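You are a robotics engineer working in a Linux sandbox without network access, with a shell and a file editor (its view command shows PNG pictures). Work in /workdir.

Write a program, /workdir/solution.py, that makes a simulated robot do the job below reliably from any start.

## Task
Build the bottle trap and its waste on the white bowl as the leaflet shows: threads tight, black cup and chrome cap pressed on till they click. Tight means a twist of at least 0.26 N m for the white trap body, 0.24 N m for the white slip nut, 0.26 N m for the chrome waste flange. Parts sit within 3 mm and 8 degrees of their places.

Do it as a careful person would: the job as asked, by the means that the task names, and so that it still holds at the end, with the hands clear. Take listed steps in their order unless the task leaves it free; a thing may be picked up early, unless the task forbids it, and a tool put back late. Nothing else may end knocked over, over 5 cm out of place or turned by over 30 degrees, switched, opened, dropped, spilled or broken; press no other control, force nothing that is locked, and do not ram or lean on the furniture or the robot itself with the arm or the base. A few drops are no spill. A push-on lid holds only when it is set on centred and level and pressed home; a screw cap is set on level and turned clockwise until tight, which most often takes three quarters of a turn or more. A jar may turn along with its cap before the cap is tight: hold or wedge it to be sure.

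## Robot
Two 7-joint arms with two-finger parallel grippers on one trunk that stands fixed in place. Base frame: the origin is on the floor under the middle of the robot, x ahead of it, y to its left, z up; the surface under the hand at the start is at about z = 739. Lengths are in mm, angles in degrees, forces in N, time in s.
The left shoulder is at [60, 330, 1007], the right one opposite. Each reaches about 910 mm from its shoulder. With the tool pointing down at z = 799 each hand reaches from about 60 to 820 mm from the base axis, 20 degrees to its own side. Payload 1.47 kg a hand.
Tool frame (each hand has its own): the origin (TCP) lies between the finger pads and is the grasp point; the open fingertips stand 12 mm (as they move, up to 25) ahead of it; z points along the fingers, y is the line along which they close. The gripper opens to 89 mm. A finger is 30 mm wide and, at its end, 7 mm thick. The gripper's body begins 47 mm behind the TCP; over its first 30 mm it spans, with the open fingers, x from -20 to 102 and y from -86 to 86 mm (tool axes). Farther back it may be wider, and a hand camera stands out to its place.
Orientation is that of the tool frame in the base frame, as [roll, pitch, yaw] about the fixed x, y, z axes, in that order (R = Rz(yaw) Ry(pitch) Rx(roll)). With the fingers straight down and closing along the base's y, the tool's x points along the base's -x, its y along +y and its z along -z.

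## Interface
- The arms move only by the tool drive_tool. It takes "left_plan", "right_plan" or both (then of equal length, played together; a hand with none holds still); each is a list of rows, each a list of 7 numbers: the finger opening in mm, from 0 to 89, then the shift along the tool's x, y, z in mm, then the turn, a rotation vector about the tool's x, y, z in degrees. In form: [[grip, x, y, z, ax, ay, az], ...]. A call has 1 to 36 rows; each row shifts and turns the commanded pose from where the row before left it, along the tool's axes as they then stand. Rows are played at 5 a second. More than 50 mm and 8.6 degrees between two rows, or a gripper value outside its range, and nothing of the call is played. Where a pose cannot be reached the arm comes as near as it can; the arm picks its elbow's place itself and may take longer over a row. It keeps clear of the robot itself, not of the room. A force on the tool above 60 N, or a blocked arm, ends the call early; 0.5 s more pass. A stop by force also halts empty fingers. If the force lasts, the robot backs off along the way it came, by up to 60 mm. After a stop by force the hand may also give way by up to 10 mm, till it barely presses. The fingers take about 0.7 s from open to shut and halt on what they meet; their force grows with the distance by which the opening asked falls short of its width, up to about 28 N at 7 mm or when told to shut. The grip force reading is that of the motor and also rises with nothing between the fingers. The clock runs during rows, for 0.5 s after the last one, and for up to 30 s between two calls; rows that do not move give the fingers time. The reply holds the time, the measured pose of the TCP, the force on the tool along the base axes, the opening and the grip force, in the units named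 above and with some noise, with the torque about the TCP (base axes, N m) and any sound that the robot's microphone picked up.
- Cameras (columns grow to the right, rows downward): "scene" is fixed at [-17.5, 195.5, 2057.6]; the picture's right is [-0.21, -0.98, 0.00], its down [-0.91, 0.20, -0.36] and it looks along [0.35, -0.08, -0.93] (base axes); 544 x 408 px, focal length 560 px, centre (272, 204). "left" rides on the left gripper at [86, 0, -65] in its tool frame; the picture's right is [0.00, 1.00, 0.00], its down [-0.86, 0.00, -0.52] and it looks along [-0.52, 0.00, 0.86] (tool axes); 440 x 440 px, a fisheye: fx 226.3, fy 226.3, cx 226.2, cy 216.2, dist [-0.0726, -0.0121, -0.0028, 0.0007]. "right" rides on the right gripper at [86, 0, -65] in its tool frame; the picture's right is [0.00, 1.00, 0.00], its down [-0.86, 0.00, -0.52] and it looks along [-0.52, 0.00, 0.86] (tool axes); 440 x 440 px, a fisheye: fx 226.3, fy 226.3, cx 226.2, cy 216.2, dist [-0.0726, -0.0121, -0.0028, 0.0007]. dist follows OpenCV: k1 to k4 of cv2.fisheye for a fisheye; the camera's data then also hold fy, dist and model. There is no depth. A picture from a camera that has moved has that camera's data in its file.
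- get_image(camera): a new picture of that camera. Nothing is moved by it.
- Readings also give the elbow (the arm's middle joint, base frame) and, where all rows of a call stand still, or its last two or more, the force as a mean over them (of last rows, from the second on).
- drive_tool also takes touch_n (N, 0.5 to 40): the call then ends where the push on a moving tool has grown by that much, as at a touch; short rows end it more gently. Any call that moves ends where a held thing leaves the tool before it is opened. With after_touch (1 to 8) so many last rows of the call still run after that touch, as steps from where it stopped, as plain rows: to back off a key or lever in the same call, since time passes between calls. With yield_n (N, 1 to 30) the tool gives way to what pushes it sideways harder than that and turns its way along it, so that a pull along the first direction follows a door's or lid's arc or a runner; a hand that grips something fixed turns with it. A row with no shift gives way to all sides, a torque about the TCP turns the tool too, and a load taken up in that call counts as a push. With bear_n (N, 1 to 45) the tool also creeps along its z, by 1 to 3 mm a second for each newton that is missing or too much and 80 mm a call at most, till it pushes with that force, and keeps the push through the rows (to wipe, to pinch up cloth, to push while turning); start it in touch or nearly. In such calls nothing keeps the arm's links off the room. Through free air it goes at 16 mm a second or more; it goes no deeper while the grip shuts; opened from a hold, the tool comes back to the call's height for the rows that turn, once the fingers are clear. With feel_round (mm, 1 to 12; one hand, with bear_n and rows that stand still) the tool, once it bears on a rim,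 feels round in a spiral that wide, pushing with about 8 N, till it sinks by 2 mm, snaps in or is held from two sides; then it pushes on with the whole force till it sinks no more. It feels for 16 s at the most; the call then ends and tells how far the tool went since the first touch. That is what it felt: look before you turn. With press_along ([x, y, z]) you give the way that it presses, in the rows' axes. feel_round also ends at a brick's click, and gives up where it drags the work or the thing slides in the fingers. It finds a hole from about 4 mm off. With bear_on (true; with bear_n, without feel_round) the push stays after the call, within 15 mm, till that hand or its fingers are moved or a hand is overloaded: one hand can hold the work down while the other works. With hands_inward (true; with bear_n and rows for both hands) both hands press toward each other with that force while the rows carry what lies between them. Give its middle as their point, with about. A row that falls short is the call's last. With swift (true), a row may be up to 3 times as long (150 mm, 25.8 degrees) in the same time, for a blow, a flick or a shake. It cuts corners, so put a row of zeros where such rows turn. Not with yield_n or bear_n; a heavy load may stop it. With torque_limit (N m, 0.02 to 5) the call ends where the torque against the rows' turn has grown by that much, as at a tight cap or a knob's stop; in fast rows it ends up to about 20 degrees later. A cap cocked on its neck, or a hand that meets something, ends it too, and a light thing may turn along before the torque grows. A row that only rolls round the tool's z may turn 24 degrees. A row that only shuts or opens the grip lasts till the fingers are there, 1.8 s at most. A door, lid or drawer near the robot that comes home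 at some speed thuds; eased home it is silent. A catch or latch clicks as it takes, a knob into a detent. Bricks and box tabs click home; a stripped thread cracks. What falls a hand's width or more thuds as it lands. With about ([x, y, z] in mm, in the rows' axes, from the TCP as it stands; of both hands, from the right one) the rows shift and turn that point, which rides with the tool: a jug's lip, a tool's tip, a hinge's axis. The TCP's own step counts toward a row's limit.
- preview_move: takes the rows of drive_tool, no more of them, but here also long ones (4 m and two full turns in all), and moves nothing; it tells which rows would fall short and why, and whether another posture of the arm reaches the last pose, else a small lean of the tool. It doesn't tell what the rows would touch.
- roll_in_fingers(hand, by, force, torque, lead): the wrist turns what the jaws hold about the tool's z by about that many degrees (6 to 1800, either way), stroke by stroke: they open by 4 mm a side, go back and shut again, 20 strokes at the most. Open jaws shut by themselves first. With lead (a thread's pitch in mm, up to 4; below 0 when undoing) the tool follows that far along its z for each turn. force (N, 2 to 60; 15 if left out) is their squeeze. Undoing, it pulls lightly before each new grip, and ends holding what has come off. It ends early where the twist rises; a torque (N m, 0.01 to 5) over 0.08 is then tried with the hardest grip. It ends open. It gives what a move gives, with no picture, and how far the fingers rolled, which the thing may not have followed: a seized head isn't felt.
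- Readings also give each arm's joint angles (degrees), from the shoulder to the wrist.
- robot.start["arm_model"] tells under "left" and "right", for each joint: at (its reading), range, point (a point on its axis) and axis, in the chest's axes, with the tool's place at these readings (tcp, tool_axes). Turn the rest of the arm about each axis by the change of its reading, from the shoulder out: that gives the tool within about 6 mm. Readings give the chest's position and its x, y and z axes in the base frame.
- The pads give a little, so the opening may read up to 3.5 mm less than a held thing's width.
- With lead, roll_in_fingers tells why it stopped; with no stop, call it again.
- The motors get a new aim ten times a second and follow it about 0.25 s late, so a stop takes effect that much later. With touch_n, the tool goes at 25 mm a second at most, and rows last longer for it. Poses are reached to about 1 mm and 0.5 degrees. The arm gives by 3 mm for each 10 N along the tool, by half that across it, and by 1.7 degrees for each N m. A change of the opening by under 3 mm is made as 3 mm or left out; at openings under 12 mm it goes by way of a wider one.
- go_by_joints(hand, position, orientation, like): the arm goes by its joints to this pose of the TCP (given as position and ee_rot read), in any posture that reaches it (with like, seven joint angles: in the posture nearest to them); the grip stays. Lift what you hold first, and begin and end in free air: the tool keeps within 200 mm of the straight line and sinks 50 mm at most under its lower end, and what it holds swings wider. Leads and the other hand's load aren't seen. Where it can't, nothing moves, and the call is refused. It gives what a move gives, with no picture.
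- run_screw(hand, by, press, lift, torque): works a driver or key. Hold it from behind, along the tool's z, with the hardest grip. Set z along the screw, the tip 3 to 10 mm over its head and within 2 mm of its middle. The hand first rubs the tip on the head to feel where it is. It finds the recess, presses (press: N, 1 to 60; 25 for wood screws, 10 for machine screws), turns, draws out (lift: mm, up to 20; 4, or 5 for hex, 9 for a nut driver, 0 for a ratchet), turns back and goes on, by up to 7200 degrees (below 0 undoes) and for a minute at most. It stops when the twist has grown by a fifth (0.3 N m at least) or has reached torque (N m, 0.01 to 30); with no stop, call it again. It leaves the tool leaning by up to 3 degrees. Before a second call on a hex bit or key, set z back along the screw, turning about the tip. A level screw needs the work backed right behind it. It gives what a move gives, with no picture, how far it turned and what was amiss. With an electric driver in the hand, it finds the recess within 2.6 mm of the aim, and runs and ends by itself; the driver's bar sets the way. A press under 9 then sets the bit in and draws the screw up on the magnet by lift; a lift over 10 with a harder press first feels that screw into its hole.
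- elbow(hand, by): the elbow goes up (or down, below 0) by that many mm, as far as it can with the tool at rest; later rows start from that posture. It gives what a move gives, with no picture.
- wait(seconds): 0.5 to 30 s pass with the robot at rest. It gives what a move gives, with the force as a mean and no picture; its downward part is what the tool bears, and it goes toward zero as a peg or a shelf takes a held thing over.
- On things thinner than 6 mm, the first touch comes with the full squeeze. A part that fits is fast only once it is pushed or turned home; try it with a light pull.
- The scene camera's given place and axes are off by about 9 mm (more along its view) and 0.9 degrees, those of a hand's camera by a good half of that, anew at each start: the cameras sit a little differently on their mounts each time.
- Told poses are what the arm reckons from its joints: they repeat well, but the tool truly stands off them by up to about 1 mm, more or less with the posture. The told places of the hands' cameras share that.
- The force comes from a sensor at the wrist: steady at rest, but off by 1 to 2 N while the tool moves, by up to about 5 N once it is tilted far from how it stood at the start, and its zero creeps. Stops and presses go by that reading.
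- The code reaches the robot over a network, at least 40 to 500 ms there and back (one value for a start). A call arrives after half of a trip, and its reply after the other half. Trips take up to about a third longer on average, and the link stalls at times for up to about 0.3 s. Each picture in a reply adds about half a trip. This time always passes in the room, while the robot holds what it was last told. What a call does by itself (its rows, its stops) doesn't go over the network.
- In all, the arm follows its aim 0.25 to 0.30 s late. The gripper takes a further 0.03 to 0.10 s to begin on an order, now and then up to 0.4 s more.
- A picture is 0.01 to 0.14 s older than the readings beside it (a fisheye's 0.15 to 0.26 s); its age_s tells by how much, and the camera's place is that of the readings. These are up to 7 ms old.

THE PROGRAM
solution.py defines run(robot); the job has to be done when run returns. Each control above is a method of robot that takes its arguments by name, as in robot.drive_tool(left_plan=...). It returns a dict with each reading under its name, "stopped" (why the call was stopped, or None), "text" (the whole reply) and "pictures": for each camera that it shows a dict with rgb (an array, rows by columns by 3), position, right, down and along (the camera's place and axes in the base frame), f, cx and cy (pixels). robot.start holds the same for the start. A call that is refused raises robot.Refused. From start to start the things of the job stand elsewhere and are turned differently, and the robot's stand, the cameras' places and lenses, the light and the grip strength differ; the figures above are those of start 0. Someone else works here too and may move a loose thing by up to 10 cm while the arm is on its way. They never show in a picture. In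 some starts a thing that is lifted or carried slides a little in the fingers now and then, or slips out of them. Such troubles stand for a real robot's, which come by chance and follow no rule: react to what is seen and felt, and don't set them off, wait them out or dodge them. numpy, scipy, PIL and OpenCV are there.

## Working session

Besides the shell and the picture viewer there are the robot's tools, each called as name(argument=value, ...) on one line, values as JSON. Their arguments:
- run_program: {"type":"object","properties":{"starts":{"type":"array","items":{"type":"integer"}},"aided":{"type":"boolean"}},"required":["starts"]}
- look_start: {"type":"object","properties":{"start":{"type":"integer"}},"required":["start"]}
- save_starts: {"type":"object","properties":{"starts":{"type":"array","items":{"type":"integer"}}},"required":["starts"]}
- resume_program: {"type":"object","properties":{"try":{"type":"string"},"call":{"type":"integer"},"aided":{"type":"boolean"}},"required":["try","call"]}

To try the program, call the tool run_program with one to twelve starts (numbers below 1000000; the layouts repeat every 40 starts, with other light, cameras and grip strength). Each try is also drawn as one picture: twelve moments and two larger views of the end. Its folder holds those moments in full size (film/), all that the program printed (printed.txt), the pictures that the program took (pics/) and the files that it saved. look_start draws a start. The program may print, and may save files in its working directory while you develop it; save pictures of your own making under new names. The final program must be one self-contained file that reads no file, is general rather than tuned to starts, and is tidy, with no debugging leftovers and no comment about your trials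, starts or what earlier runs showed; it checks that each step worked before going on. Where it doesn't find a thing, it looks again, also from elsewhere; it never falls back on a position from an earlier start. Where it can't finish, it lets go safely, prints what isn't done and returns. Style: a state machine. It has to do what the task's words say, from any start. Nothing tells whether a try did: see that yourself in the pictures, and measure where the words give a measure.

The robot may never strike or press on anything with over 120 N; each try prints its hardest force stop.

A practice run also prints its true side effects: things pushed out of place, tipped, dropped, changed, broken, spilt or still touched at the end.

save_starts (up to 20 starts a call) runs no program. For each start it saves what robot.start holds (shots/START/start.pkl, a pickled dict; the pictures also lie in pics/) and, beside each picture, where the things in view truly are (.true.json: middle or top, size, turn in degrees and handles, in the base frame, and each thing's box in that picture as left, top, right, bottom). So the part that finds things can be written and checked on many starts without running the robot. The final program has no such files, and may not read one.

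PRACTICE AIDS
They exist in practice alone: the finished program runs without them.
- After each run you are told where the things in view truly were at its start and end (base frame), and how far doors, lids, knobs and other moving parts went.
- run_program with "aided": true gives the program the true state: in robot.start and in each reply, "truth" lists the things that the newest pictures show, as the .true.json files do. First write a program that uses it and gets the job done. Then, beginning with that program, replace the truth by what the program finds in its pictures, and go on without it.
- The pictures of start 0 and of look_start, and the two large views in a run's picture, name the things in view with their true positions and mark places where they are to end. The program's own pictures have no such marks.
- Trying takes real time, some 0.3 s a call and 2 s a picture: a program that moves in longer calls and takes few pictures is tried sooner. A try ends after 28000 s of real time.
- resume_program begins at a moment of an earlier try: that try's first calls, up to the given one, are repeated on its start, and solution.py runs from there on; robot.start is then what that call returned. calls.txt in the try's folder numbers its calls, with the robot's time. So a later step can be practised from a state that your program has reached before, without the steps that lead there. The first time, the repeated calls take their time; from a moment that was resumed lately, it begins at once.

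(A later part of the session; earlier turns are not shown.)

```bash
cd /workdir; cat src/e_kit.py src/h_wrench.py src/f_arm.py
```

```text
# ----------------------------------------------------------------- the kit

@dataclass(frozen=True)
class Hold:
    """A way to have the fingers on a part, in that part's frame."""
    height: float        # up to which the fingers reach along its axis
    width: float         # the opening at which they are on it
    clear: float         # the opening with which they come and go
    grip: float = 0.0    # the opening that is asked for to hold it
    depth: float = 7.0   # how far behind their ends its axis crosses them; None: at their foremost corner
    leans: tuple = (0, 10, 20, -10, 30, -20, 45, -45, 60, -60, 75, 86, -75, -86)
    ease: float = 0.0    # by which spread fingers draw in before they push it on

    def tool(self, azimuth, lean):
        """The tool's pose; a positive lean lifts the camera."""
        rotation = turn(Z * azimuth) @ DOWN @ turn(Y * lean)
        tip = fingertip(self.width)
        corner = rotation @ [-12 * np.sign(lean * (90 - abs(lean))), 0, tip - 3]
        on_axis = corner if self.depth is None else rotation[:, 2] * (tip - self.depth)
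        return pose([*-on_axis[:2], self.height - corner[2] + 3 * np.sign(90 - abs(lean))], rotation)


@dataclass(eq=False)
class Part:
    """A part of the kit. Its frame is at its foot, with z up as it is built in."""
    name: str
    shape: Shape
    tint: tuple             # see View.tints
    tilts: tuple            # at which it can lie about, the most usual first
    holds: tuple = ()       # to carry it
    entry: float = 0.0      # heights above the board: where it meets the stack,
    rest: float = 0.0       # where it comes to rest by itself,
    home: float = 0.0       # and where it belongs
    press: Hold = None      # to press it home,
    forces: tuple = ()      # with these forces in turn
    clicks: bool = False
    twist: Hold = None      # to screw it home,
    torque: float = 0.0     # to this torque at least
    pose: np.ndarray = None  # where it is, if that is known
    turned: float = 0.0     # how far it has been screwed on

    @property
    def middle(self):
        return apply(self.pose, self.shape.middle)

    @property
    def skin(self):
        return apply(self.pose, self.shape.skin)


def lathed(*section):
    return Shape(Lathe(section))


def from_inside(height, grip, lean, ease=0.0):
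    """A soft ring is carried on spread fingers, upright or on their corners."""
    return Hold(height, grip, 0, grip, None, (lean,), ease)


def from_above(height, gap):
    return Hold(height, gap, gap, gap, None, (0, 5, 10, 15, 20, 25))


def from_below(height, width):
    """For a part that stands on its head."""
    return Hold(height, width, width + 16, leans=(135, -135, 120, -120))


def wedge_pose(side, lean):
    """The tool's pose on the bowl as the corners of the half open fingers meet its wall from some side."""
    rotation = turn(Z * 180) @ DOWN @ turn(-Y * lean)
    return pose(rotation=turn(Z * side)) @ pose([16, 0, 28] - rotation @ [-14, 0, fingertip(WEDGE_GAP) - 1], rotation)


WEDGE_GAP = 43.0
FULL_FORCE = 60.0
BOARD_HALF = np.array([320.0, 150.0])
BOARD_THICKNESS = 9.0
BOWL_ON_BOARD = 45 * Y
TALLEST = 99.0
THREAD_TURN = 1120.0
HOLDER = lathed((27.5, 0), (35, 0), (35, 10), (27.5, 10))
PEG = lathed((0, 0), (12, 0), (12, 16), (0, 16)).skin + [-115, 79, 0]
OUTLET = Lathe([(0, 22), (16.3, 22), (16.3, 45), (17.6, 45), (17.6, 57.3), (14.4, 57.3), (14, 27), (0, 27)],
               pose(Z * 38, turn(Y * 90)))
BODY_BARREL = Hold(42, 52.5, 66)
BODY_COLLAR = Hold(20, 52.5, 66)
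OUTLET_HOLD = Hold(32.7, 34.4, 56, leans=(40, 45, 30, 20))
CUP_HOLD = Hold(4, 47.6, 70, depth=10, leans=(-78,))


def make_kit():
    """The parts, in the leaflet's order."""
    return [
        Part("white trap bowl", lathed((0, 0), (27.2, 0), (27.1, 43), (25.8, 56), (24.3, 56), (24.1, 3), (0, 3)),
             (0, 0, -0.1), (0,), press=from_above(56, 44), forces=(8,)),
        Part("green bowl seal", lathed((21.1, 0), (22.7, 0), (23.7, 6.7), (25.9, 6.9), (26, 9), (21.2, 9)),
             (-0.6, -0.3, -0.25), (0, 17), (from_inside(2, 19, 0), from_inside(2.5, 31, 45)),
             56, 54.3, 50, from_above(9, 41), (12, 20, 30, 40, 48, 54)),
        Part("white trap body",
             Shape(Lathe([(27.6, 0), (29.3, 0), (29.6, 15.3), (26.4, 19), (26, 58.6), (20.9, 64.7), (20.7, 84),
                          (17.2, 84), (16.5, 14), (26.3, 14)]), OUTLET),
             (0, 0, 0.3), (95, -95, 107, -107, 84, -84, 119, -119, 0),
             (Hold(66, 41.5, 62, depth=10), Hold(98, 41.5, 62, depth=10, leans=(100, -100, 115, -115)),
              Hold(17, 59, 74, depth=10, leans=(95, -95, 110, -110, 125, -125))),
             59, 52, 44.3, twist=Hold(65, 41.5, 54, leans=(0, 10, 20)), torque=0.26),
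        Part("grey inlet pipe",
             lathed((14, 0), (16.1, 0), (16, 82.3), (16.3, 82.3), (16.3, 90.3), (16, 90.3), (16, 95), (13.7, 95)),
             (0, 0.05, -0.35), (0, 90, 180), (Hold(75, 31.8, 48, depth=10), from_below(20, 31.8)),
             128.3, 124.5, 98, from_above(95, 25), (20, 28, 36, 44, 52)),
        Part("blue cone washer", lathed((16.7, 0), (19.4, 0), (20.8, 3), (20.9, 9), (16.1, 9)),
             (-0.48, 0.4, -0.1), (0, 20), (from_inside(2, 20, 45, 6),),
             193.3, 191.8, 125.3, from_above(9, 36), (12, 22, 32)),
        Part("white slip nut",
             lathed((22.4, 0), (24.6, 0), (24.8, 18.3), (23.6, 20), (16.6, 20), (17.1, 16.7), (21.7, 16.7)),
             (0, 0, 0.2), (0, 17, 90, 180), (Hold(7, 49.5, 64), from_below(15, 49.5)),
             193.3, 126, 118.3, twist=Hold(8, 49.5, 62, leans=(0, 10, 20)), torque=0.24),
        Part("black waste cup",
             lathed((17.2, 0), (19.5, 0), (19.7, 12), (23.9, 18.5), (24.2, 41.3), (26, 41.5), (25.9, 46), (21.4, 46),
                    (20.5, 18), (17, 15)),
             (0, 0.05, -1.15), (0, 80, 180), (Hold(32, 51.2, 66, depth=10), from_below(37, 47.6)),
             193.3, 176.4, 174.8, from_above(46, 42), (18, 28, 38, 46, 53, FULL_FORCE), clicks=True),
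        Part("yellow basin gasket", lathed((26.5, 0), (28.9, 0), (28.9, 11), (20.9, 11), (20.7, 4.5), (26.5, 4.5)),
             (0.2, -1, 0.2), (0, 17), (from_inside(3.3, 19, 0), from_inside(3.8, 30.5, 45)),
             220.8, 218, 216.5, from_above(11, 42), (15, 25, 35, 45, 52)),
        Part("chrome waste flange",
             lathed((14, 0), (18.8, 0), (19.5, 24.5), (28.5, 24.5), (28.9, 31), (19.8, 32), (17.7, 28.7),
                    (17.3, 3.7), (13.5, 3.5)),
             (0, 0.05, -0.3), (0, 20, 68, 180), (Hold(23, 57.6, 72), from_below(18, 38)),
             227.9, 208, 202.3, twist=Hold(27, 57.6, 70, leans=(0, 5, 10, 15, 20)), torque=0.26),
        Part("teal hair catcher",
             lathed((0, 0), (16.6, 0), (16.8, 20), (14.4, 20), (14.8, 3), (4, 3), (3.8, 44), (0, 44)),
             (-0.85, 0.13, -0.15), (0, 20, 90, 118), (Hold(31, 8, 26),),
             234, 205.5, 205.5, from_above(43.3, 0), (8,)),
        Part("chrome waste cap",
             lathed((4.5, 0), (8.3, 0), (8.3, 11.5), (25.3, 11.8), (25.8, 15.3), (15, 18), (0, 19), (0, 10), (4.5, 10)),
             (0, 0, 0), (0, 35, 65, 180), (Hold(7, 51.9, 66), from_below(10, 16.6)),
             249.5, 241.3, 239.8, from_above(18, 0), (18, 28, 38, 46, 53, FULL_FORCE), clicks=True),
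    ]


# ---------------------------------------------------------------- screwing

class Wrench:
    """An arm that turns a part about the stack's axis, stroke by stroke. Angles count clockwise."""

    def __init__(self, pilot, part):
        self.part, self.hold, self.seat = part, part.twist, pilot.bench.on_stack(part.home)
        self.arm = pilot.nearer(pilot.bench.stack[0].middle)
        self.room = Room(pilot.bench, self.arm, [self.hold.clear], [part, *pilot.bench.stack])
        self.way_out = pilot.bench.way_over(part, self.hold)
        self.middle = heading(-self.arm.outward(self.seat[:3, 3]))
        self.lean, self.low, self.high = max(map(self._span, self.hold.leans), key=lambda span: span[2] - span[1])
        if self.high - self.low < 35:
            raise Setback(f"there is no room to turn the {part.name}")
        self.azimuth, self.push, self.zero = self.high, None, 0.0
        pilot.approach(self.arm, self.seat @ self.hold.tool(self.azimuth, self.lean), self.way_out, self.hold.clear)

    def _span(self, lean):
        """A lean, with the lowest and the highest azimuth between which the hand can turn at it."""
        def possible(azimuth):
            return self.room.cost(self.seat @ self.hold.tool(azimuth, lean), self.way_out) < 12

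        ways = [self.middle + sense * np.arange(0, 97 if lean else 145, 8) for sense in (-1, 1)]
        return lean, *([self.middle, *itertools.takewhile(possible, way)][-1] for way in ways)

    def place(self, ahead=0.0):
        """The tool's pose now, or some degrees further on."""
        height = np.interp(self.part.turned + ahead, [0, THREAD_TURN], [self.part.rest - self.part.home, 0])
        return shifted(self.seat, Z * height) @ self.hold.tool(self.azimuth - ahead, self.lean)

    def twist(self):
        """The torque about the axis, in N m."""
        lever = (self.arm.tool[:3, 3] - self.seat[:3, 3]) / 1000
        return (self.arm.read("wrist_torque") + np.cross(lever, self.arm.read("contact_force")))[2] - self.zero

    def descend(self):
        self.arm.reach_in(self.place())

    def change_hold(self, hold):
        self.release()
        self.hold = hold
        self.arm.set_grip(hold.clear)
        self.descend()

    def release(self):
        if self.push is not None:
            self.arm.bear(0, self.place())
            self.arm.set_grip(self.hold.clear)
            self.push = None

    def go_round(self, azimuth):
        """Takes the open hand round the part to an azimuth."""
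        self.release()
        angle = self.azimuth - azimuth
        if abs(angle) > 0.5 and self.lean:
            self.arm.play([self.place(step) for step in self._steps(angle, 8)])
        elif abs(angle) > 0.5:
            self.arm.roll(angle)
        self.azimuth = azimuth

    @staticmethod
    def _steps(angle, rate):
        return np.linspace(0, angle, int(abs(angle) / rate + 1.999))[1:]

    def bear(self, push):
        """Grips the part and bears down on it with some force."""
        if self.push is None:
            self.zero += self.twist()
            self.arm.set_grip(0)
            self.push = 0
            if not self.arm.has(self.hold):
                raise Setback(f"the fingers have missed the {self.part.name}")
        if push != self.push:
            self.arm.move(self.arm.loaded(self.place(), push), 4)
            self.push = push

    def turn(self, angle, push=0, rate=8.0, **guard):
        """Turns the part while bearing down on it; tells if the guard ended that."""
        while abs(angle) > 1:
            start, end = (self.high, self.low)[::int(np.sign(angle))]
            if (self.azimuth - end) * np.sign(angle) < min(abs(angle), 30):
                self.go_round(start)
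            self.bear(push)
            stroke = min(angle, self.azimuth - end, key=abs)
            ending = self.arm.play([self.arm.loaded(self.place(step), push) for step in self._steps(stroke, rate)],
                                   **guard)
            if ending != "done":
                stroke = stroke / 2 + wrap(self.azimuth - heading(self.arm.tool[:3, 1]) + 90 - stroke / 2)
                self.push = 0
            angle, self.azimuth = angle - stroke, self.azimuth - stroke
            self.part.turned = max(self.part.turned + stroke, 0)
            self.part.pose = turned(self.part.pose, turn(-Z * stroke), self.seat[:3, 3])
            if ending == "felt":
                return True
        return False

    def run_on(self, push, beyond):
        """Screws the part on, slowly near the thread's end, till the twist rises or some way beyond that end."""
        if not self.turn(max(THREAD_TURN - 60 - self.part.turned, 0), push, torque_limit=0.13):
            self.turn(max(THREAD_TURN - self.part.turned, 0) + beyond, push, 2.5, torque_limit=0.1)
        elif self.part.turned < THREAD_TURN / 2:
            self.turn(-self.part.turned - 45, push)
            raise Setback(f"the thread of the {self.part.name} has jammed")

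    def nip(self, push, most):
        """Tightens in small steps till the twist is ample or the fingers slip; tells if the part is tight."""
        twists, steady = [0, 0], [0]
        while most > 0 and steady[-1] < self.part.torque + 0.11 and max(steady[:-6], default=0) < self.part.torque + 0.04:
            step = 1.5 if twists[-1] > 0.12 else 3.0
            self.turn(step, push)
            twists.append(self.twist())
            steady.append(min(twists[-2:]))
            most -= step
        return max(steady) > self.part.torque + 0.02


# -------------------------------------------------------------------- arms

PAD_GIVE = 0.025
MOST_GIVE = 38.0


class Setback(Exception):
    """A step didn't work out."""


class Refusal(Setback):
    """The robot has refused a call, and nothing has moved."""


class Link:
    """The robot's controls, with their latest readings and the number of clicks heard."""

    def __init__(self, robot):
        self.robot, self.readings, self.clicks = robot, robot.start, 0

    def call(self, control, **arguments):
        try:
            reply = getattr(self.robot, control)(**arguments)
        except self.robot.Refused as refusal:
            raise Refusal(f"{control} was refused: {refusal}") from refusal
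        if "left_position" in reply:
            self.readings = reply
        self.clicks += any(line.startswith("heard") and ("snap" in line or "click" in line)
                           for line in reply["text"].splitlines())
        return reply


class Kinematics:
    """An arm's joints, for postures with the elbow up."""

    STIFFNESS = np.array([1.5, 1.5, 1.0, 1.0, 1.0, 0.8, 0.8]) * 1e6

    def __init__(self, model, chest):
        self.rest = np.array(model["at"])
        self.low, self.high = np.array(model["range"]).T
        self.points = apply(chest, model["point"])
        self.axes = unit(model["axis"]) @ chest[:3, :3].T
        axes = Rotation.from_matrix(np.transpose(model["tool_axes"])).as_matrix()
        self.tool = chest @ pose(model["tcp"], axes)
        self.shoulder = self.points[0]

    def forward(self, joints):
        """The tool's pose, and each joint's place and axis."""
        rotation, shift, points, axes = np.eye(3), np.zeros(3), [], []
        for point, axis, angle in zip(self.points, self.axes, joints - self.rest):
            points.append(rotation @ point + shift)
            axes.append(rotation @ axis)
            rotation = rotation @ turn(axis * angle)
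            shift = points[-1] - rotation @ point
        return pose(shift, rotation) @ self.tool, np.array(points), np.array(axes)

    def limbs(self, joints):
        """The wrist and the forearm as balls: their centres and radii."""
        tool, points, _ = self.forward(joints)
        centres = np.vstack([apply(tool, np.outer([-190, -220, -250], Z)), np.linspace(points[6], points[5], 4)[1:],
                             np.linspace(points[5], points[3], 9)[1:]])
        return centres, np.where(np.arange(len(centres)) < 3, 46, 62)

    def hull(self, joints):
        """Groups of points that wrap the wrist and the forearm."""
        ball = unit(np.mgrid[-1:2, -1:2, -1:2].reshape(3, -1).T)
        return [centre + radius * ball for centre, radius in zip(*self.limbs(joints))]

    def give(self, joints, force):
        """The shift and the turn by which the tool yields to a force."""
        tool, points, axes = self.forward(joints)
        levers, along = tool[:3, 3] - points, tool[:3, 2]
        bends = axes * (np.sum(np.cross(levers, force) * axes, axis=1) / self.STIFFNESS)[:, None]
        shift = np.cross(bends, levers).sum(axis=0) + 0.15 * (force + along * (force @ along))
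        return shift, np.degrees(bends.sum(axis=0))

    def strain(self, joints, margin=0):
        """How awkward a posture is; infinite near a joint's limit or the trunk, stretched out, or with a low wrist."""
        tool, points, _ = self.forward(joints)
        wrist, rise = points[5] - self.shoulder, points[5, 2] - tool[2, 3]
        spare = min(*joints - self.low, *self.high - joints, abs(joints[5]))
        if min(spare - 8, 642 - norm(wrist), norm(wrist[:2]) - 220, wrist[0] - 146, rise + 30) < margin:
            return np.inf
        excesses = [(norm(wrist) - 560) / 50, (300 - norm(wrist[:2])) / 50, (220 - wrist[0]) / 50,
                    (joints[0] - 45) / 25, abs(joints[4]) / 80, (30 - abs(joints[5])) / 15, 0.7 * (joints[5] < 0),
                    (joints[5] - 100) / 30, abs(joints[6]) / 140]
        return np.sum(np.maximum(excesses, 0) ** 2)

    def solve(self, target, seed=None):
        """Joint angles for a pose, near a seed if there is one; or None."""
        wrist, sense = apply(target, -247 * Z) - self.shoulder, np.sign(self.axes[0, 2])
        if norm(wrist) > 755:
            return None
        roll = wrap(heading(swing(target[:3, 2], -Z) @ target[:3, 0]) - heading(wrist))
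        joints = np.array([sense * heading(wrist), 20, 0, 90, 0, 70, -sense * roll] if seed is None else seed)
        free = [0, 1, 3, 4, 5, 6]
        for _ in range(25):
            tool, points, axes = self.forward(joints)
            error = np.r_[(target[:3, 3] - tool[:3, 3]) / 5, turn_vector(target @ inverse(tool))]
            if norm(error) < 0.05:
                if seed is None:
                    flipped = joints * [1, 1, 1, 1, 1, -1, 1] + [0, 0, 0, 0, 180, 0, 180]
                    seed = joints = min(wrap(joints), wrap(flipped), key=self.strain)
                return joints if self.strain(joints) < np.inf and np.abs(joints - seed).max() < 30 else None
            slopes = np.hstack([np.cross(axes, tool[:3, 3] - points) * np.radians(1) / 5, axes])[free]
            step = np.linalg.solve(slopes @ slopes.T + 1e-3 * np.eye(6), slopes @ error)
            joints[free] += step * min(1, 25 / np.abs(step).max())
            joints[3] = max(joints[3], 35)
        return None


class Arm:
    """One arm: its readings, the pose that it was last told, what it carries, and its camera."""

    def __init__(self, link, name):
        self.link, self.name = link, name
        start = link.robot.start
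        chest = pose(start["chest position"], np.transpose(start["chest axes"]))
        self.kinematics = Kinematics(start["arm_model"][name], chest)
        self.calibration = Calibration()
        self.side = np.sign(self.kinematics.shoulder[1])
        self.home = pose(self.kinematics.shoulder + [300, 110 * self.side, 80], turn(Z * (180 + 20 * self.side)) @ DOWN)
        self.aim, self.grip = self.tool, 89.0
        self.mate, self.load, self.retreat = None, None, None

    def read(self, what):
        return np.array(self.link.readings[f"{self.name}_{what}"], float)

    @property
    def told_tool(self):
        return pose(self.read("position"), Rotation.from_euler("xyz", self.read("ee_rot"), degrees=True).as_matrix())

    @property
    def tool(self):
        return shifted(self.told_tool, self.calibration.offset)

    @property
    def joints(self):
        return self.read("joint angles")

    @property
    def gap(self):
        return float(self.read("finger_gap"))

    def hull(self):
        """Groups of points that wrap the hand, the wrist and the forearm."""
        shares = np.mgrid[0:1:5j, 0:1:5j, 0:1:6j].reshape(3, -1).T
        hand = [apply(self.tool, low + shares * (high - low)) for low, high in hand_boxes(self.gap)]
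        return hand + self.kinematics.hull(self.joints)

    def has(self, hold):
        return abs(self.gap - hold.width) < 4

    def outward(self, point):
        return unit((point - self.kinematics.shoulder) * [1, 1, 0])

    def _ending(self, reply, is_feeling=False):
        """How a move ended: "done", "felt" at the touch or twist asked for, or "lost" as a thing left the tool."""
        stopped = reply["stopped"] or ""
        short = apart(self.aim, self.tool)[0] if "out of reach" in reply["text"] else 0
        for arm in (self, self.mate) if stopped else (self,) if short else ():
            arm.aim = arm.tool
        if "left the tool" in stopped:
            return "lost"
        if "asked" in stopped or (is_feeling and "its limit" in stopped):
            return "felt"
        if stopped or short > 20:
            raise Setback(f"the {self.name} arm didn't get there: {stopped or 'out of reach'}")
        return "done"

    def play(self, poses, **guard):
        """Plays one row for each pose, and tells how that ended."""
        for start in range(0, len(poses), 36):
            rows = []
            for target in poses[start:start + 36]:
                step = inverse(self.aim) @ target
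                shift, twist = step[:3, 3].round(1), turn_vector(step).round(1)
                rows.append([float(value) for value in (self.grip, *shift, *twist)])
                self.aim = self.aim @ pose(shift, turn(twist))
            reply = self.link.call("drive_tool", **{f"{self.name}_plan": rows}, **guard)
            ending = self._ending(reply, "touch_n" in guard)
            if ending != "done":
                return ending
        return "done"

    def move(self, target, step=30.0, **guard):
        """Moves straight to a pose; tells if the guard ended the move."""
        for _ in range(6):
            distance, angle = apart(self.aim, target)
            count = int(max(distance / step, angle / 8.2)) + 1
            ending = self.play([between(self.aim, target, (row + 1) / count) for row in range(count)], **guard)
            if ending != "lost":
                return ending == "felt"
        raise Setback(f"the {self.name} arm is stopped again and again")

    def feel(self, target, step=2.2, force=4):
        """Moves slowly toward a pose; tells if it touched something on the way."""
        return self.move(target, step, touch_n=force)

    def reach_in(self, target):
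        """Moves slowly to a pose at which the open fingers are round a part."""
        if self.feel(target, 5) and self.feel(target) and apart(self.tool, target)[0] > 3.5:
            raise Setback(f"the {self.name} hand has met something on its way")

    def roll(self, angle):
        count = int(abs(angle) / 23) + 1
        self.play([self.aim @ pose(rotation=turn(Z * angle * (row + 1) / count)) for row in range(count)])

    def back_out(self):
        """Draws the arm back from its work, the way it came."""
        if self.retreat is not None:
            (place, direction), self.retreat = self.retreat, None
            distance = (place - self.aim[:3, 3]) @ direction
            if distance > 1:
                self.move(shifted(self.aim, distance * direction), 14)

    def swing_to(self, target, joints):
        """Goes to a pose and posture with all joints turning steadily; a wide arc is taken in halves."""
        postures = np.linspace(self.joints, joints, 9)
        poses = np.array([self.kinematics.forward(posture)[0] for posture in postures])
        way = poses[:, :3, 3]
        is_short = np.abs(joints - self.joints).max() < 20
        if norm(way - np.linspace(way[0], way[-1], 9)).max() < 140 and way[:, 2].min() > min(way[::8, 2]) - 35:
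            try:
                return self._swing(target, joints)
            except Refusal:
                if is_short:
                    raise
        self.swing_to(poses[4], postures[4])
        return self.swing_to(target, joints)

    def _swing(self, target, joints):
        angles = Rotation.from_matrix(target[:3, :3]).as_euler("xyz", degrees=True)
        for _ in range(3):
            reply = self.link.call("go_by_joints", hand=self.name, orientation=angles.tolist(), like=joints.tolist(),
                                   position=(target[:3, 3] - self.calibration.offset).tolist())
            self.aim = target
            if self._ending(reply) != "lost" and np.abs(joints - self.joints).max() < 30:
                return
        raise Setback(f"the {self.name} arm doesn't take the posture that it is told")

    def loaded(self, target, push, against=Z):
        """The aim that keeps the tool at a pose while it pushes against some direction."""
        shift, bend = self.kinematics.give(self.joints, against)
        push = min(push, MOST_GIVE / norm(shift))
        return pose(target[:3, 3] - push * shift, turn(-push * bend) @ target[:3, :3])

    def bear(self, push, tool):
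        """Pushes down from where it is, keeping over a pose; returns the force that it meets."""
        self.move(self.loaded(pose([*tool[:2, 3], self.tool[2, 3]], tool[:3, :3]), push), 4)
        if push >= FULL_FORCE and self.read("contact_force")[2] < 43:
            along = unit(self.aim[:3, 3] - self.tool[:3, 3]) @ self.aim[:3, :3]
            self.play([self.aim] * 4, bear_n=45, press_along=along.tolist())
        return self.read("contact_force")[2]

        if opening != self.grip:
            self.grip = opening
            self.move(self.aim)

    def settle(self):
        """Lets the unloaded arm come to rest; later moves are reckoned from where it then stands."""
        self.link.call("wait", seconds=0.5)
        self.aim = self.tool

    def look(self):
        self.settle()
        picture = self.link.call("get_image", camera=self.name)["pictures"][self.name]
        return View(picture, self.told_tool, self.gap, self.calibration)
```

```bash
cd /workdir; sed -n 248,275p src/i_build.py; cat src/g_plan.py
```

```text
    def see_load(self, view):
        """Measures how the part sits in the fingers."""
        arm, part, load = self.arm, self.part, self.arm.load
        if not arm.has(load.hold):
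            arm.load = None
            raise Setback(f"the {part.name} has slipped out")
        guess, closing = arm.tool @ load.in_tool, arm.tool[:3, 1]
        across = unit(np.cross(closing, Z))
        axes = np.column_stack([across, closing, np.cross(across, closing)])
        score, where = rated_fit(part, [view], guess, (1, 0.3, 0.4, 0.3, 1.5, 0.3), 4, axes=axes)
        for reach in (7, 14):
            slid_score, slid = rated_fit(part, [view], guess, (6, 0.5, 6, 1, 10, 1), reach, axes=axes)
            if slid_score > score + 0.08:
                score, where = slid_score, slid
        if score < LIKELY - 0.03 * self.setbacks:
            load.slack = part.shape.extent
            raise Setback(f"the {part.name} isn't seen in the fingers")
        load.in_tool = inverse(arm.tool) @ where

    def carry(self, destinations, lift):
        """Takes the load to above the first destination that it can reach; returns the tool's pose down there."""
        arm, load = self.arm, self.arm.load
        for state, places, way_out in destinations:
            room = Room(self.bench, arm, (load.hold.clear, load.hold.width), self.bench.stack * (state is State.SET_ON))
            cost, tool = self.pilot.best(room, places @ load.grasp, way_out)
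            if cost < np.inf:
                self.pilot.approach(arm, tool, Z * lift)
# ---------------------------------------------------------------- planning

TABLE = 739.0
FARTHEST = 680.0
STAND_OFF = 48.0
AZIMUTHS = range(0, 360, 15)


@dataclass
class Load:
    """A part in the fingers."""
    part: Part
    hold: Hold
    origin: np.ndarray   # the part's pose before it was taken
    grasp: np.ndarray    # the tool's pose on the part, as planned
    in_tool: np.ndarray  # the part's pose on the tool, as measured
    slack: float = 0.0   # how far it may hang below that


class Bench:
    """What is known of the work place."""

    def __init__(self):
        self.kit = make_kit()
        self.stack = self.kit[:1]
        self.level = TABLE + BOARD_THICKNESS
        self.board = None
        self.leaflet, self.peg = np.zeros((2, 1, 3))

    @property
    def loose(self):
        return self.kit[len(self.stack):]

    @property
    def highest(self):
        return max(self.stack, key=lambda part: part.home + part.shape.height)

    def on_stack(self, height, yaw=0.0):
        """The pose on the stack's axis at a height above the board."""
        return pose([*self.highest.pose[:2, 3], self.level + height], turn(Z * yaw))

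    def way_over(self, part, hold):
        """The shift that takes the fingertips from a hold on a built-in part to above the stack."""
        top = max(part.rest + part.shape.height, self.highest.home + self.highest.shape.height)
        return Z * (top + 28 - part.home - hold.height)

    def floor(self, points):
        """The height of the board or the table under some points."""
        if self.board is None:
            return self.level
        on_board = np.all(np.abs(apply(inverse(self.board), points)[..., :2]) < BOARD_HALF, axis=-1)
        return self.level - BOARD_THICKNESS * ~on_board

    def sites(self, parts):
        """The places that the leaflet and some parts take up."""
        sheet = self.leaflet[self.leaflet[:, 2] > self.level + 45]
        return [*sheet[::3], *(part.middle for part in parts if part.pose is not None)]

    def free_spots(self, part, near):
        """Places on the board with room for a part, the best first."""
        reach = BOARD_HALF - 55
        spots = apply(self.board, np.mgrid[-reach[0]:reach[0]:15, -reach[1]:reach[1] - 30:15, 0:1].reshape(3, -1).T)
        others = [other for other in self.kit if other.pose is not None and other is not part]
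        room = cKDTree(np.vstack([self.peg, *(other.skin for other in others)])[:, :2]).query(spots[:, :2])[0]
        bulky = [other.middle for other in others if other in self.stack or not other.shape.is_round]
        merit = (np.minimum(room, 80) + np.minimum(cKDTree(bulky).query(spots)[0], 180)
                 - 0.05 * norm(spots - near) - 0.1 * np.abs(spots[:, 0] - 480))
        chosen = []
        for spot in spots[np.argsort(-merit)]:
            if len(chosen) < 4 and all(norm(spot - other) > 50 for other in chosen):
                chosen.append(spot)
        return chosen


class Room:
    """The free space for one arm, with the fingers at some openings.

    The fingers and the load may touch the parts that are worked on.
    """

    def __init__(self, bench, arm, gaps, work=(), gone=(), obstacles=()):
        self.bench, self.arm = bench, arm
        self.boxes = np.concatenate([hand_boxes(gap) for gap in gaps])
        self.is_finger = self.boxes[:, 1, 2] > 0
        self.corners = np.array([list(itertools.product(*box.T)) for box in self.boxes])
        placed = [part for part in bench.kit if part.pose is not None and part not in gone]
        self.work = np.concatenate([np.empty((0, 3))] + [part.skin for part in placed if part in work])
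        others = [part.skin for part in placed if part not in work]
        self.things = cKDTree(np.concatenate([bench.leaflet, bench.peg, *others, *obstacles]))

    @staticmethod
    def _distance(boxes, points):
        points = points[np.all((points > boxes.min(axis=(0, 1)) - 30) & (points < boxes.max(axis=(0, 1)) + 30), axis=1)]
        outside = np.maximum(np.maximum(boxes[:, :1] - points, points - boxes[:, 1:]), 0)
        return np.sqrt(np.einsum("ijk,ijk->ij", outside, outside).min(initial=900))

    def _load_at(self, tool):
        load = self.arm.load
        if load is None:
            return np.empty((0, 3))
        points = apply(tool @ load.in_tool, load.part.shape.skin[::3])
        points[::2] -= Z * load.slack
        return points

    def clearance(self, tool, joints):
        """How far arm, hand and load keep from everything; no more than 30 mm is told."""
        limbs, radii = self.arm.kinematics.limbs(joints)
        corners, load = apply(tool, self.corners), self._load_at(tool)
        heights = (corners[..., 2] - self.bench.floor(corners)).min(axis=1)
        return min(self._distance(self.boxes, apply(inverse(tool), self.things.data)),
                   8 * self._distance(self.boxes[~self.is_finger], apply(inverse(tool), self.work)),
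                   np.where(self.is_finger, 12 * (heights + 2.5), heights).min(),
                   np.min(np.minimum(self.things.query(limbs)[0], limbs[:, 2] - self.bench.level) - radii),
                   self.things.query(load, distance_upper_bound=30)[0].min(initial=30))

    def headroom(self, tool):
        """How far hand and load are above the tallest of the loose parts."""
        points = np.vstack([*apply(tool, self.corners), self._load_at(tool)])
        return points[:, 2].min() - self.bench.level - TALLEST

    def cost(self, tool, way_out=np.zeros(3)):
        """How bad it is to work at a pose that is reached and left along a shift; infinite if it can't be done."""
        joints, strain, clearance = None, 0, np.inf
        for share in np.linspace(0, 1, int(norm(way_out) / 40 + 1.9)):
            there = shifted(tool, share * way_out)
            joints = self.arm.kinematics.solve(there, joints)
            if joints is None or (clearance := min(clearance, self.clearance(there, joints))) < 3:
                return np.inf
            strain = max(strain, self.arm.kinematics.strain(joints, 4))
        travel, slant = np.abs(joints - self.arm.joints).max(), tool[2, 1]
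        return strain + (max(0, 25 - clearance) / 10) ** 2 + (4 * slant) ** 2 + travel / 300

    def exits(self, tool, joints):
        """Places in free air that straight moves join to a pose: the distance, the pose and the joints of each."""
        least = min(self.clearance(tool, joints) - 2, 8)
        back = -self.arm.outward(tool[:3, 3])
        overhead = tool[:3, 3] + 80 * Z
        away = unit((overhead - self.things.data[self.things.query(overhead)[1]]) * [1, 1, 0])
        for detour, direction in enumerate(unit([Z, Z + back, Z + away, -tool[:3, 2], Z - back, back])):
            posture, wanted = joints, 20 * bool(detour)
            for distance in range(0, 321, 20):
                there = shifted(tool, distance * direction)
                posture = self.arm.kinematics.solve(there, posture) if distance else joints
                if posture is None or (clearance := self.clearance(there, posture)) < least:
                    break
                if distance >= wanted and clearance > 18 and self.headroom(there) > 10:
                    yield distance + 15 * detour, there, posture
                    wanted = distance + 60

    def can_swing(self, start, end, margin, headroom):
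        """If the way from one posture to another is clear, with all joints turning steadily."""
        forward = self.arm.kinematics.forward
        a, b = forward(start)[0][:3, 3], forward(end)[0][:3, 3]
        count = int(norm(a - b) / 20 + np.abs(end - start).max() / 7) + 2
        for share in sorted(np.linspace(0, 1, count + 1), key=lambda share: abs(share - 0.5)):
            joints = start + share * (end - start)
            tool = forward(joints)[0]
            if (tool[0, 3] > max(a[0] + 40, b[0] + 40, FARTHEST) or self.headroom(tool) < headroom
                    or self.clearance(tool, joints) < margin):
                return False
        return True


class Pilot:
    """Takes the arms to their places and to viewpoints, round everything that is known."""

    def __init__(self, link, bench):
        self.bench = bench
        self.arms = left, right = [Arm(link, name) for name in HANDS]
        left.mate, right.mate = right, left
        self.random, self.variety = np.random.default_rng(0), 0.0

    def nearer(self, point):
        return min(self.arms, key=lambda arm: norm(point - arm.kinematics.shoulder))

    def best(self, room, poses, way_out=np.zeros(3), back=0):
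        """The least cost among poses that are left by a shift or backward, and that pose.

        After a setback, chance has a say.
        """
        options = [(room.cost(tool, way_out - back * tool[:3, 2]) + self.variety * self.random.random(), tool)
                   for tool in poses]
        for cost, tool in sorted(options, key=first):
            stand_off = shifted(tool, way_out - back * tool[:3, 2])
            joints = room.arm.kinematics.solve(stand_off) if cost < np.inf else None
            if joints is not None and any(room.exits(stand_off, joints)):
                return cost, tool
        return np.inf, None

    def choose(self, purpose, *arguments, **options):
        cost, tool = self.best(*arguments, **options)
        if cost == np.inf:
            raise Setback(f"there is no way to {purpose}")
        return tool

    def go(self, arm, target, opening=None, alone=True):
        """Takes an arm to a pose in free air, where it arrives with some opening."""
        if alone:
            self.park(arm.mate)
        arm.back_out()
        gaps = arm.gap, arm.gap if opening is None else opening
        leaving, both, arriving = (Room(self.bench, arm, some, obstacles=arm.mate.hull())
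                                   for some in (gaps[:1], gaps, gaps[1:]))
        goal = arm.kinematics.solve(target)
        if goal is None:
            raise Setback(f"the {arm.name} arm doesn't reach there")
        if apart(arm.tool, target)[0] < 160 and both.can_swing(arm.joints, goal, 12, -TALLEST):
            stops = [(target, goal)]
        else:
            (way_up, _), *stops = self._route(both, leaving.exits(arm.aim, arm.joints), arriving.exits(target, goal))
            if apart(arm.aim, way_up)[0] > 1:
                arm.move(way_up)
        arm.set_grip(arm.grip if opening is None else opening)
        for there, joints in stops:
            if np.abs(joints - arm.joints).max() > 3:
                arm.swing_to(there, joints)
        if max(apart(arm.aim, target)) > 0.3:
            arm.move(target, 16)

    @staticmethod
    def _route(room, starts, ends):
        """Poses and postures from one of some places to one of others, by way of the arm's home if need be."""
        home = 0, room.arm.home, room.arm.kinematics.solve(room.arm.home)
        clear = {}

        def is_clear(a, b):
            if (id(a), id(b)) not in clear:
                clear[id(a), id(b)] = room.can_swing(a[2], b[2], 15, 0)
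            return clear[id(a), id(b)]

        pairs = sorted(itertools.product(starts, ends), key=lambda pair: pair[0][0] + pair[1][0])
        for route in pairs + [(start, home, end) for start, end in pairs]:
            if all(map(is_clear, route, route[1:])):
                return [stop[1:] for stop in route]
        raise Setback(f"there is no clear way for the {room.arm.name} arm")

    def approach(self, arm, tool, way_out, opening=None, alone=True):
        """Takes an arm to a stand-off from its work, to which it will also draw back."""
        self.go(arm, shifted(tool, way_out), opening, alone)
        arm.retreat = tool[:3, 3] + way_out, unit(way_out)

    def park(self, arm):
        if apart(arm.tool, arm.home)[0] > 20:
            self.go(arm, arm.home, alone=False)

    def look_at(self, arm, point, distance, views=()):
        """A view of a point from about some distance before the TCP, from another side than the views so far."""
        outward = arm.outward(point)
        room, options = Room(self.bench, arm, [arm.gap]), []
        for further, lean in itertools.product((0, 50, 110, 180), (0, 15, -15, 30, 45, 60)):
            penalty = further / 50 + abs(lean) / 25
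            if penalty < min(options, key=first, default=[np.inf])[0]:
                rotations = [turn(np.cross(outward, Z) * lean) @ turn(Z * yaw) @ DOWN for yaw in AZIMUTHS[::2]]
                poses = [pose(point - rotation[:, 2] * (distance + further), rotation) for rotation in rotations]
                wanted = 75 * np.arctan2(CAMERA[0], distance + further - CAMERA[2])
                cost, tool = self.best(room, [tool for tool in poses if all(
                    angle_between(apply(tool, CAMERA) - point, view.eye - point) > wanted for view in views)])
                options.append((cost + penalty, tool))
        cost, tool = min(options, key=first)
        if cost == np.inf:
            raise Setback("there is no viewpoint within reach")
        self.go(arm, tool)
        return arm.look()

    def look_down(self, arm, eyes):
        """Views straight down, from as near to each of some places as the camera gets."""
        views = []
        for eye in eyes:
            room, outward = Room(self.bench, arm, [0]), arm.outward(eye)
            rotations = [turn(Z * (heading(outward) + 180 + yaw)) @ DOWN @ turn(Y * lean)
                         for yaw, lean in ((0, 31), (0, 15), (50, 20), (-50, 20), (140, 15), (-140, 15))]
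            for shift in (0, 60 * outward, -60 * outward, 80 * Z, -130 * outward, 130 * outward):
                cost, tool = self.best(room, [pose(eye + shift - rotation @ CAMERA, rotation) for rotation in rotations])
                if cost < 4:
                    self.go(arm, tool, 0)
                    views.append(arm.look())
                    break
        return views
```

```bash
cd /workdir; cat src/a_geom.py | head -140; cat dev/mk.sh dev/seg.sh dev/rs.py; cat dev/wrap.py; ls runs | tail -40
```

```text
"""Builds the bottle trap on its bowl, part by part, in the leaflet's order.

The parts are known by their shapes. The hand cameras are calibrated on the
bowl, and find each part by fitting its outline: on the table, in the fingers
and on the stack. Lengths are in mm, angles in degrees, poses 4 x 4 matrices.
"""
import itertools
from dataclasses import dataclass
from enum import Enum, auto
from functools import partial
from typing import NamedTuple

import cv2
import numpy as np
from scipy.optimize import linear_sum_assignment
from scipy.spatial import cKDTree
from scipy.spatial.transform import Rotation

# ---------------------------------------------------------------- geometry

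X, Y, Z = np.eye(3)
DOWN = np.diag([-1.0, 1.0, -1.0])
HANDS = ("left", "right")
CAMERA = np.array([86.0, 0.0, -65.0])


def first(items):
    return items[0]


def norm(v):
    return np.linalg.norm(v, axis=-1)


def unit(v):
    v = np.asarray(v, float)
    return v / (norm(v)[..., None] + 1e-12)


def turn(vector):
    """Rotation matrix of a rotation vector."""
    return cv2.Rodrigues(np.radians(np.asarray(vector, float)))[0]


def turn_vector(matrix):
    return Rotation.from_matrix(matrix[:3, :3]).as_rotvec(degrees=True)


def swing(a, b):
    """The smallest rotation that takes direction a to direction b."""
    axis = np.cross(a, b)
    if norm(axis) < 1e-9:
        axis = np.cross(a, X if abs(a[0]) < 0.9 else Y)
    return turn(unit(axis) * angle_between(a, b))


def angle_between(a, b):
    return np.degrees(np.arccos(np.clip(unit(a) @ unit(b), -1, 1)))


def heading(v):
    return np.degrees(np.arctan2(v[1], v[0]))


def wrap(angle):
    return (angle + 180) % 360 - 180


def pose(position=(0, 0, 0), rotation=np.eye(3)):
    result = np.eye(4)
    result[:3, :3], result[:3, 3] = rotation, position
    return result


def inverse(p):
    return pose(-p[:3, 3] @ p[:3, :3], p[:3, :3].T)


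def apply(p, points):
    return np.asarray(points, float) @ p[:3, :3].T + p[:3, 3]


def shifted(p, shift):
    return pose(p[:3, 3] + shift, p[:3, :3])


def turned(p, rotation, about):
    """Pose p after a rotation about a point, both in p's parent frame."""
    return pose(about - rotation @ about, rotation) @ p


def tilt_of(p):
    return angle_between(p[:3, 2], Z)


def upright(p):
    """The rotation of a pose, with its tilt taken out."""
    return swing(p[:3, 2], Z) @ p[:3, :3]


def between(a, b, share):
    rotation = a[:3, :3] @ turn(share * turn_vector(inverse(a) @ b))
    return pose(a[:3, 3] + share * (b[:3, 3] - a[:3, 3]), rotation)


def apart(a, b):
    """Distance and angle from one pose to another."""
    return norm(a[:3, 3] - b[:3, 3]), norm(turn_vector(inverse(a) @ b))


def fingertip(gap):
    """How far the fingertips stand ahead of the TCP at an opening."""
    return -30.3 + np.sqrt(55.0 ** 2 - (gap / 2 - 9.4) ** 2)


def finger_boxes(gap):
    """The fingers and their links as boxes, each two corners in the tool's frame."""
    half, tip = gap / 2, fingertip(gap)
    finger = np.array([[[-15, half, tip - 40], [15, half + 7, tip]],
                       [[-10, half, tip - 45], [10, half + 16, tip - 8]],
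                       [[-19, half + 2, tip - 66], [19, half + 27, tip - 38]],
                       [[-14, 30, -77], [14, max(half + 45, 64), tip - 52]]])
    return np.concatenate([finger, np.sort(finger * [1, -1, 1], axis=1)])


def hand_boxes(gap):
    """The fingers, and with them the gripper's body, the box on its back, and the camera on its strut."""
    return np.concatenate([finger_boxes(gap), [
        [[-28, -55, -77], [28, 55, -47]], [[-39, -55, -170], [39, 55, -77]], [[-62, -20, -113], [-39, 20, -75]],
        [[39, -14, -118], [80, 14, -73]], [[68, -18, -95], [106, 18, -56]]]])


# mk.sh STOP_AT DEV_SETBACKS REAL_LIMIT  (no args: the clean program)
cd /workdir; cat src/*.py > solution.py
if [ -n "$1" ]; then cat dev/wrap.py >> solution.py; echo "STOP_AT,DEV_SETBACKS,REAL_LIMIT=$1,$2,$3" >> solution.py; fi
python3 -m py_compile solution.py && rm -rf __pycache__
# seg.sh RUN from to
awk -v a="$2" -v b="$3" '/^==/{n=$4} /^    \./{n=$2} n>=a && n<=b' /workdir/runs/$1/log.txt | sed -e 's/stopped in row/row/; s/([a-z]* hand)//; s/ j3=-\?[0-9]*//; s/  */ /g' | cut -c1-${4:-150}
# rs.py RUN:CALL[:state] ... : appends the states to resume from to solution.py
from shots import *
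import base64,zlib,re,mock
out=[]
for a in sys.argv[1:]:
    run,n,*st=a.split(':'); n=int(n); f=f'/workdir/runs/{run}/snaps.pkl'
    if os.path.exists(f): s=next(s for s in pickle.load(open(f,'rb')) if s['n']==n and s['state']!='calibrate')
    else:
        S=load(run); m=next(m for l in open(f'/workdir/runs/{run}/log.txt') if (m:=re.match(r'== (\w+) (\S+) (\d+) (\d+)s',l)) and int(m[3])==n)
        nx=next((s for s in S if s['n']>n),S[-1]); M=mock.Mock(int(run.split('start')[1])%40); kit=make_kit(); lv=nx['level']; bd=shifted(M.board,Z*(lv-M.board[2,3]))
        k=list(KIT).index(m[2]); P=[nx['poses'][p.name] for p in kit]; stack=k+(m[1]=='choose')
        if m[1]=='screw' and k==2:
            last=[s for s in S if s['n']<n][-1]; P[2]=pose([*P[1][:2,3],lv+52],turn(Z*last['T'][kit[2].name]['yaw']))
        s=dict(state=m[1],n=n,t=int(m[4]),bench=dict(level=lv,board=bd,leaflet=M.leaf,peg=apply(bd,PEG)),stack=stack,parts=[(p,0.) for p in P],
          arms=[dict(cal=[s for s in S if s['arm']==h][-1]['cal'],aim=None,grip=None,retreat=None,load=None) for h in HANDS],arm=HANDS.index([s for s in S if s['n']<=n][-1]['arm']),part=k,
          own=dict(setbacks=0,attempts=0,surveys=0,is_on_stack=m[1]!='choose'),clicks=0,dest=None)
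    if st: s['state']=st[0]
    out.append(s); print(run,s['state'],s['t'])
open('/workdir/solution.py','a').write('import base64,zlib\nRESUME=pickle.loads(zlib.decompress(base64.b64decode(%r)))\n'%base64.b64encode(zlib.compress(pickle.dumps(out))))


# ================= DEV WRAPPER =================
import os,re,sys,time,pickle,traceback
np.set_printoptions(precision=1,suppress=True,linewidth=200)
_STD=('time_s','left_','right_','chest','left joints','right joints')
class Stop(Exception): pass
class Rec:
    def __init__(s,robot):
        s.r=robot; s.Refused=robot.Refused; s.start=robot.start; s.T={}; s.n=0; s.t=0; s.t0=time.time()
        for t in robot.start.get('truth') or []: s.T[t['name']]=t
    def __getattr__(s,k):
        def f(**kw):
            if time.time()-s.t0>REAL_LIMIT: raise Stop('real time')
            r=getattr(s.r,k)(**kw); s.n+=1; s.t=r.get('time_s',s.t)
            for t in r.get('truth') or []: s.T[t['name']]=t
            ex=[l[:100] for l in r['text'].split('\n') if not l.startswith(_STD) and l!='taken' and 'stops so far' not in l]
            h=kw.get('hand') or ('left' if 'left_plan' in kw else 'right' if 'right_plan' in kw else None)
            if h:
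                rows=kw.get(h+'_plan'); g=lambda w:np.array(r[h+'_'+w]); fr=sys._getframe(2); names=[]
                while fr and len(names)<2:
                    if fr.f_code.co_name not in('play','move','_swing','swing_to','w','feel','<lambda>'): names.append(fr.f_code.co_name)
                    fr=fr.f_back
                print('    .',s.n,'%.0fs'%s.t,h[0],'<'.join(names),len(rows) if rows else 'J',g('position'),'F',g('contact_force'),'Tz %.2f'%g('wrist_torque')[2],'g',r[h+'_finger_gap'],'' if rows else 'dq%.0f'%np.abs(g('joint angles')-kw['like']).max(),'j3=%.0f'%g('joint angles')[2],*[e.replace('the force on the tool changed by as much as was asked','TOUCH').split(';')[0] for e in ex])
            elif ex and k!='wait' or any('heard' in e for e in ex): print('    .',s.n,k,ex)
            return r
        return f
def _short(p): return p.name.split()[-1] if p else '-'
def snapshot(B,state,rec):
    import copy
    k=B.bench.kit; ix=lambda p:p and k.index(p); d=B.destination
    return copy.deepcopy(dict(state=state,n=rec.n,t=rec.t,bench={a:getattr(B.bench,a) for a in('level','board','leaflet','peg')},stack=len(B.bench.stack),parts=[(p.pose,p.turned) for p in k],
      arms=[dict(cal=vars(a.calibration),aim=a.aim,grip=a.grip,retreat=a.retreat,load=a.load and dict(vars(a.load),part=ix(a.load.part),hold=a.load.part.holds.index(a.load.hold))) for a in B.pilot.arms],
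      arm=B.pilot.arms.index(B.arm),part=ix(B.part),own={a:getattr(B,a) for a in('setbacks','attempts','surveys','is_on_stack')},clicks=B.link.clicks,dest=d and (d[0].name,*d[1:])))
def restore(B,s,rec):
    k=B.bench.kit; vars(B.bench).update(s['bench']); B.bench.stack=k[:s['stack']]; vars(B).update(s['own']); rec.n=s['n']; rec.t=s['t']
    for p,(w,t) in zip(k,s['parts']): p.pose,p.turned=w,t
    for a,d in zip(B.pilot.arms,s['arms']):
        vars(a.calibration).update(d['cal']); a.aim=a.tool if d['aim'] is None else d['aim']; a.grip=a.gap if d['grip'] is None else d['grip']; a.retreat=d['retreat']; l=d['load']
        a.load=l and Load(**dict(l,part=k[l['part']],hold=k[l['part']].holds[l['hold']]))
    B.arm=B.pilot.arms[s['arm']]; B.part=s['part'] and k[s['part']]; B.link.clicks=s['clicks']; B.pilot.variety=.5*B.setbacks
    if s['dest']: B.destination=Destination(State[s['dest'][0]],*s['dest'][1:])
    B.calibrate=lambda:(EXPERIMENT(B,rec),State[s['state'].upper()])[1]
RESUME=[]
def EXPERIMENT(B,rec): pass
def run(robot):
    out=sys.stdout; sys.stdout=open('log.txt','w',buffering=1); rec=Rec(robot); B=Builder(rec); notes=[]; shots=[]; snaps=[]; G=globals()
    if robot.start['time_s']>0: restore(B,min(RESUME,key=lambda s:abs(s['t']-robot.start['time_s'])),rec)
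    def tru(p,W=None):
        t=rec.T.get(p.name); b=rec.T.get('white trap bowl')
        if not t: return ''
        s='true '+str(t['centre'])+' z%.0f yaw%.0f t%d'%(t['foot_top_z'][0]-B.bench.level,t['yaw'],t['tilt'])
        if W is not None: s+=' err '+str(apply(W,p.shape.middle+X*14*(p is B.body))-t['centre'])+' t%.1f yaw%.0f'%(tilt_of(W),heading(W[:3,0]))
        if p in(B.body,B.nut) and b: s+=' bowl yaw%.0f t%d body yaw%.0f'%(b['yaw'],b['tilt'],rec.T[B.body.name]['yaw'])
        return s
    def spy(owner,name,say):
        f=owner[name] if isinstance(owner,dict) else getattr(owner,name)
        def w(*a,**k):
            r=f(*a,**k)
            try: say(r,*a)
            except Exception as e: print('   spyerr',name,e)
            return r
        owner.__setitem__(name,w) if isinstance(owner,dict) else setattr(owner,name,w)
    def look(v,a):
        shots.append(dict(n=rec.n,state=B.state,part=B.part and B.part.name,arm=a.name,rgb=v.rgb.astype(np.uint8),view={k:x for k,x in vars(v).items() if k not in('rgb','calibration')},cal=vars(a.calibration),T=dict(rec.T),gap=a.gap,load=a.load and a.load.in_tool.copy(),poses={p.name:None if p.pose is None else p.pose.copy() for p in B.bench.kit},level=B.bench.level))
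    spy(Arm,'look',look)
    def fit(r,p,*a):
        fr=sys._getframe(2); c=fr.f_code.co_name
        if c=='<genexpr>': c=fr.f_back.f_code.co_name
        if c in('see_load','is_at','find_on_stack','see_outlet'): print('   fit',c,_short(p),'%.2f'%r[0],'moved',r[1][:3,3]-a[1][:3,3],tru(p,r[1]))
    spy(G,'rated_fit',fit)
    spy(G,'refine',lambda r,p,*a:sys._getframe(2).f_code.co_name!='sightings' and print('   refine',_short(p),'%.2f'%r[0],tru(p,r[1])))
    spy(G,'fit_pose',lambda r,sh,v,g,*a:sys._getframe(2).f_code.co_name in('set_on','see_stack') and print('   support %.2f'%r[1],r[0][:3,3]-g[:3,3],tru(B.bench.highest,r[0])))
    spy(G,'fit_mount',lambda r,b,v,*a:print('   mount %.2f'%r[0],v[0].calibration.mount[:3,3],turn_vector(v[0].calibration.mount),tru(b,pose(r[1]))))
    spy(G,'find_board',lambda r,*a:print('   board',r[:3,3],heading(r[:3,0]),rec.T.get('trap parts board')))
    spy(G,'find_leaflet',lambda r,*a:print('   leaflet',r.mean(0),heading(r[-1]-r[28]),norm(r[-1]-r[28]),rec.T.get('trap leaflet')))
    spy(G,'find_parts',lambda r,parts,*a:[print('   found' if p in r else '   MISSING',_short(p),tru(p,r.get(p)) or p in r and (r[p][:3,3],tilt_of(r[p]))) for p in parts])
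    spy(G,'find_outlet',lambda r,*a:print('   outlet %.2f yaw %.0f'%r,tru(B.body)))
    spy(Wrench,'__init__',lambda r,w,*a:print('   wrench',w.arm.name,w.lean,w.low,w.high))
    spy(Wrench,'twist',lambda r,w:print('   twist %.2f turned %.0f'%(r,w.part.turned)))
    spy(B,'press_home',lambda r,p,*a:print('   pressed',_short(p),'%.1f'%r,'clicks',B.link.clicks))
    for st in State:
        def w(name=st.name.lower(),f=getattr(B,st.name.lower())):
            snaps.append(snapshot(B,name,rec)); B.state=name; print('==',name,_short(B.part),rec.n,'%.0fs'%rec.t,'real %.0f'%(time.time()-rec.t0))
            if name=='choose' and len(B.bench.stack)>=STOP_AT: raise Stop('stop at')
            try: r=f()
            except Setback as e:
                notes.append(f'{name}({_short(B.part)})@{rec.n}: {e}'[:150])
                if len(notes)>=DEV_SETBACKS: print(e); raise Stop('setbacks')
                raise
            if name=='grasp' and B.arm.load: l=B.arm.load; print('   load',B.arm.name,'lean %.0f'%(angle_between(l.grasp[:3,2],-Z)*np.sign(l.grasp[2,0])),r)
            return r
        setattr(B,st.name.lower(),w)
    end='END'
    try: B.run()
    except Stop as e: end=str(e)
    except Exception: traceback.print_exc(file=sys.stdout); end='CRASH '+traceback.format_exc()[-300:]
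    pickle.dump(shots,open('shots.pkl','wb')); pickle.dump(snaps,open('snaps.pkl','wb'))
    msg=f'{end} built {len(B.bench.stack)-1} t={rec.t:.0f} real={time.time()-rec.t0:.0f} '+' | '.join(notes); print('RESULT',msg); sys.stdout=out; print(msg)
026_start6
027_start9
028_start9
029_start10
029_start14
029_start19
029_start20
029_start21
029_start25
029_start26
029_start27
029_start28
029_start30
029_start35
029_start38
030_start20
031_start10
031_start14
031_start19
031_start20
031_start21
031_start25
031_start26
031_start27
031_start28
031_start30
031_start35
031_start38
032_start11
032_start12
032_start16
032_start19
032_start20
032_start21
032_start23
032_start28
032_start29
032_start30
032_start35
032_start7
```

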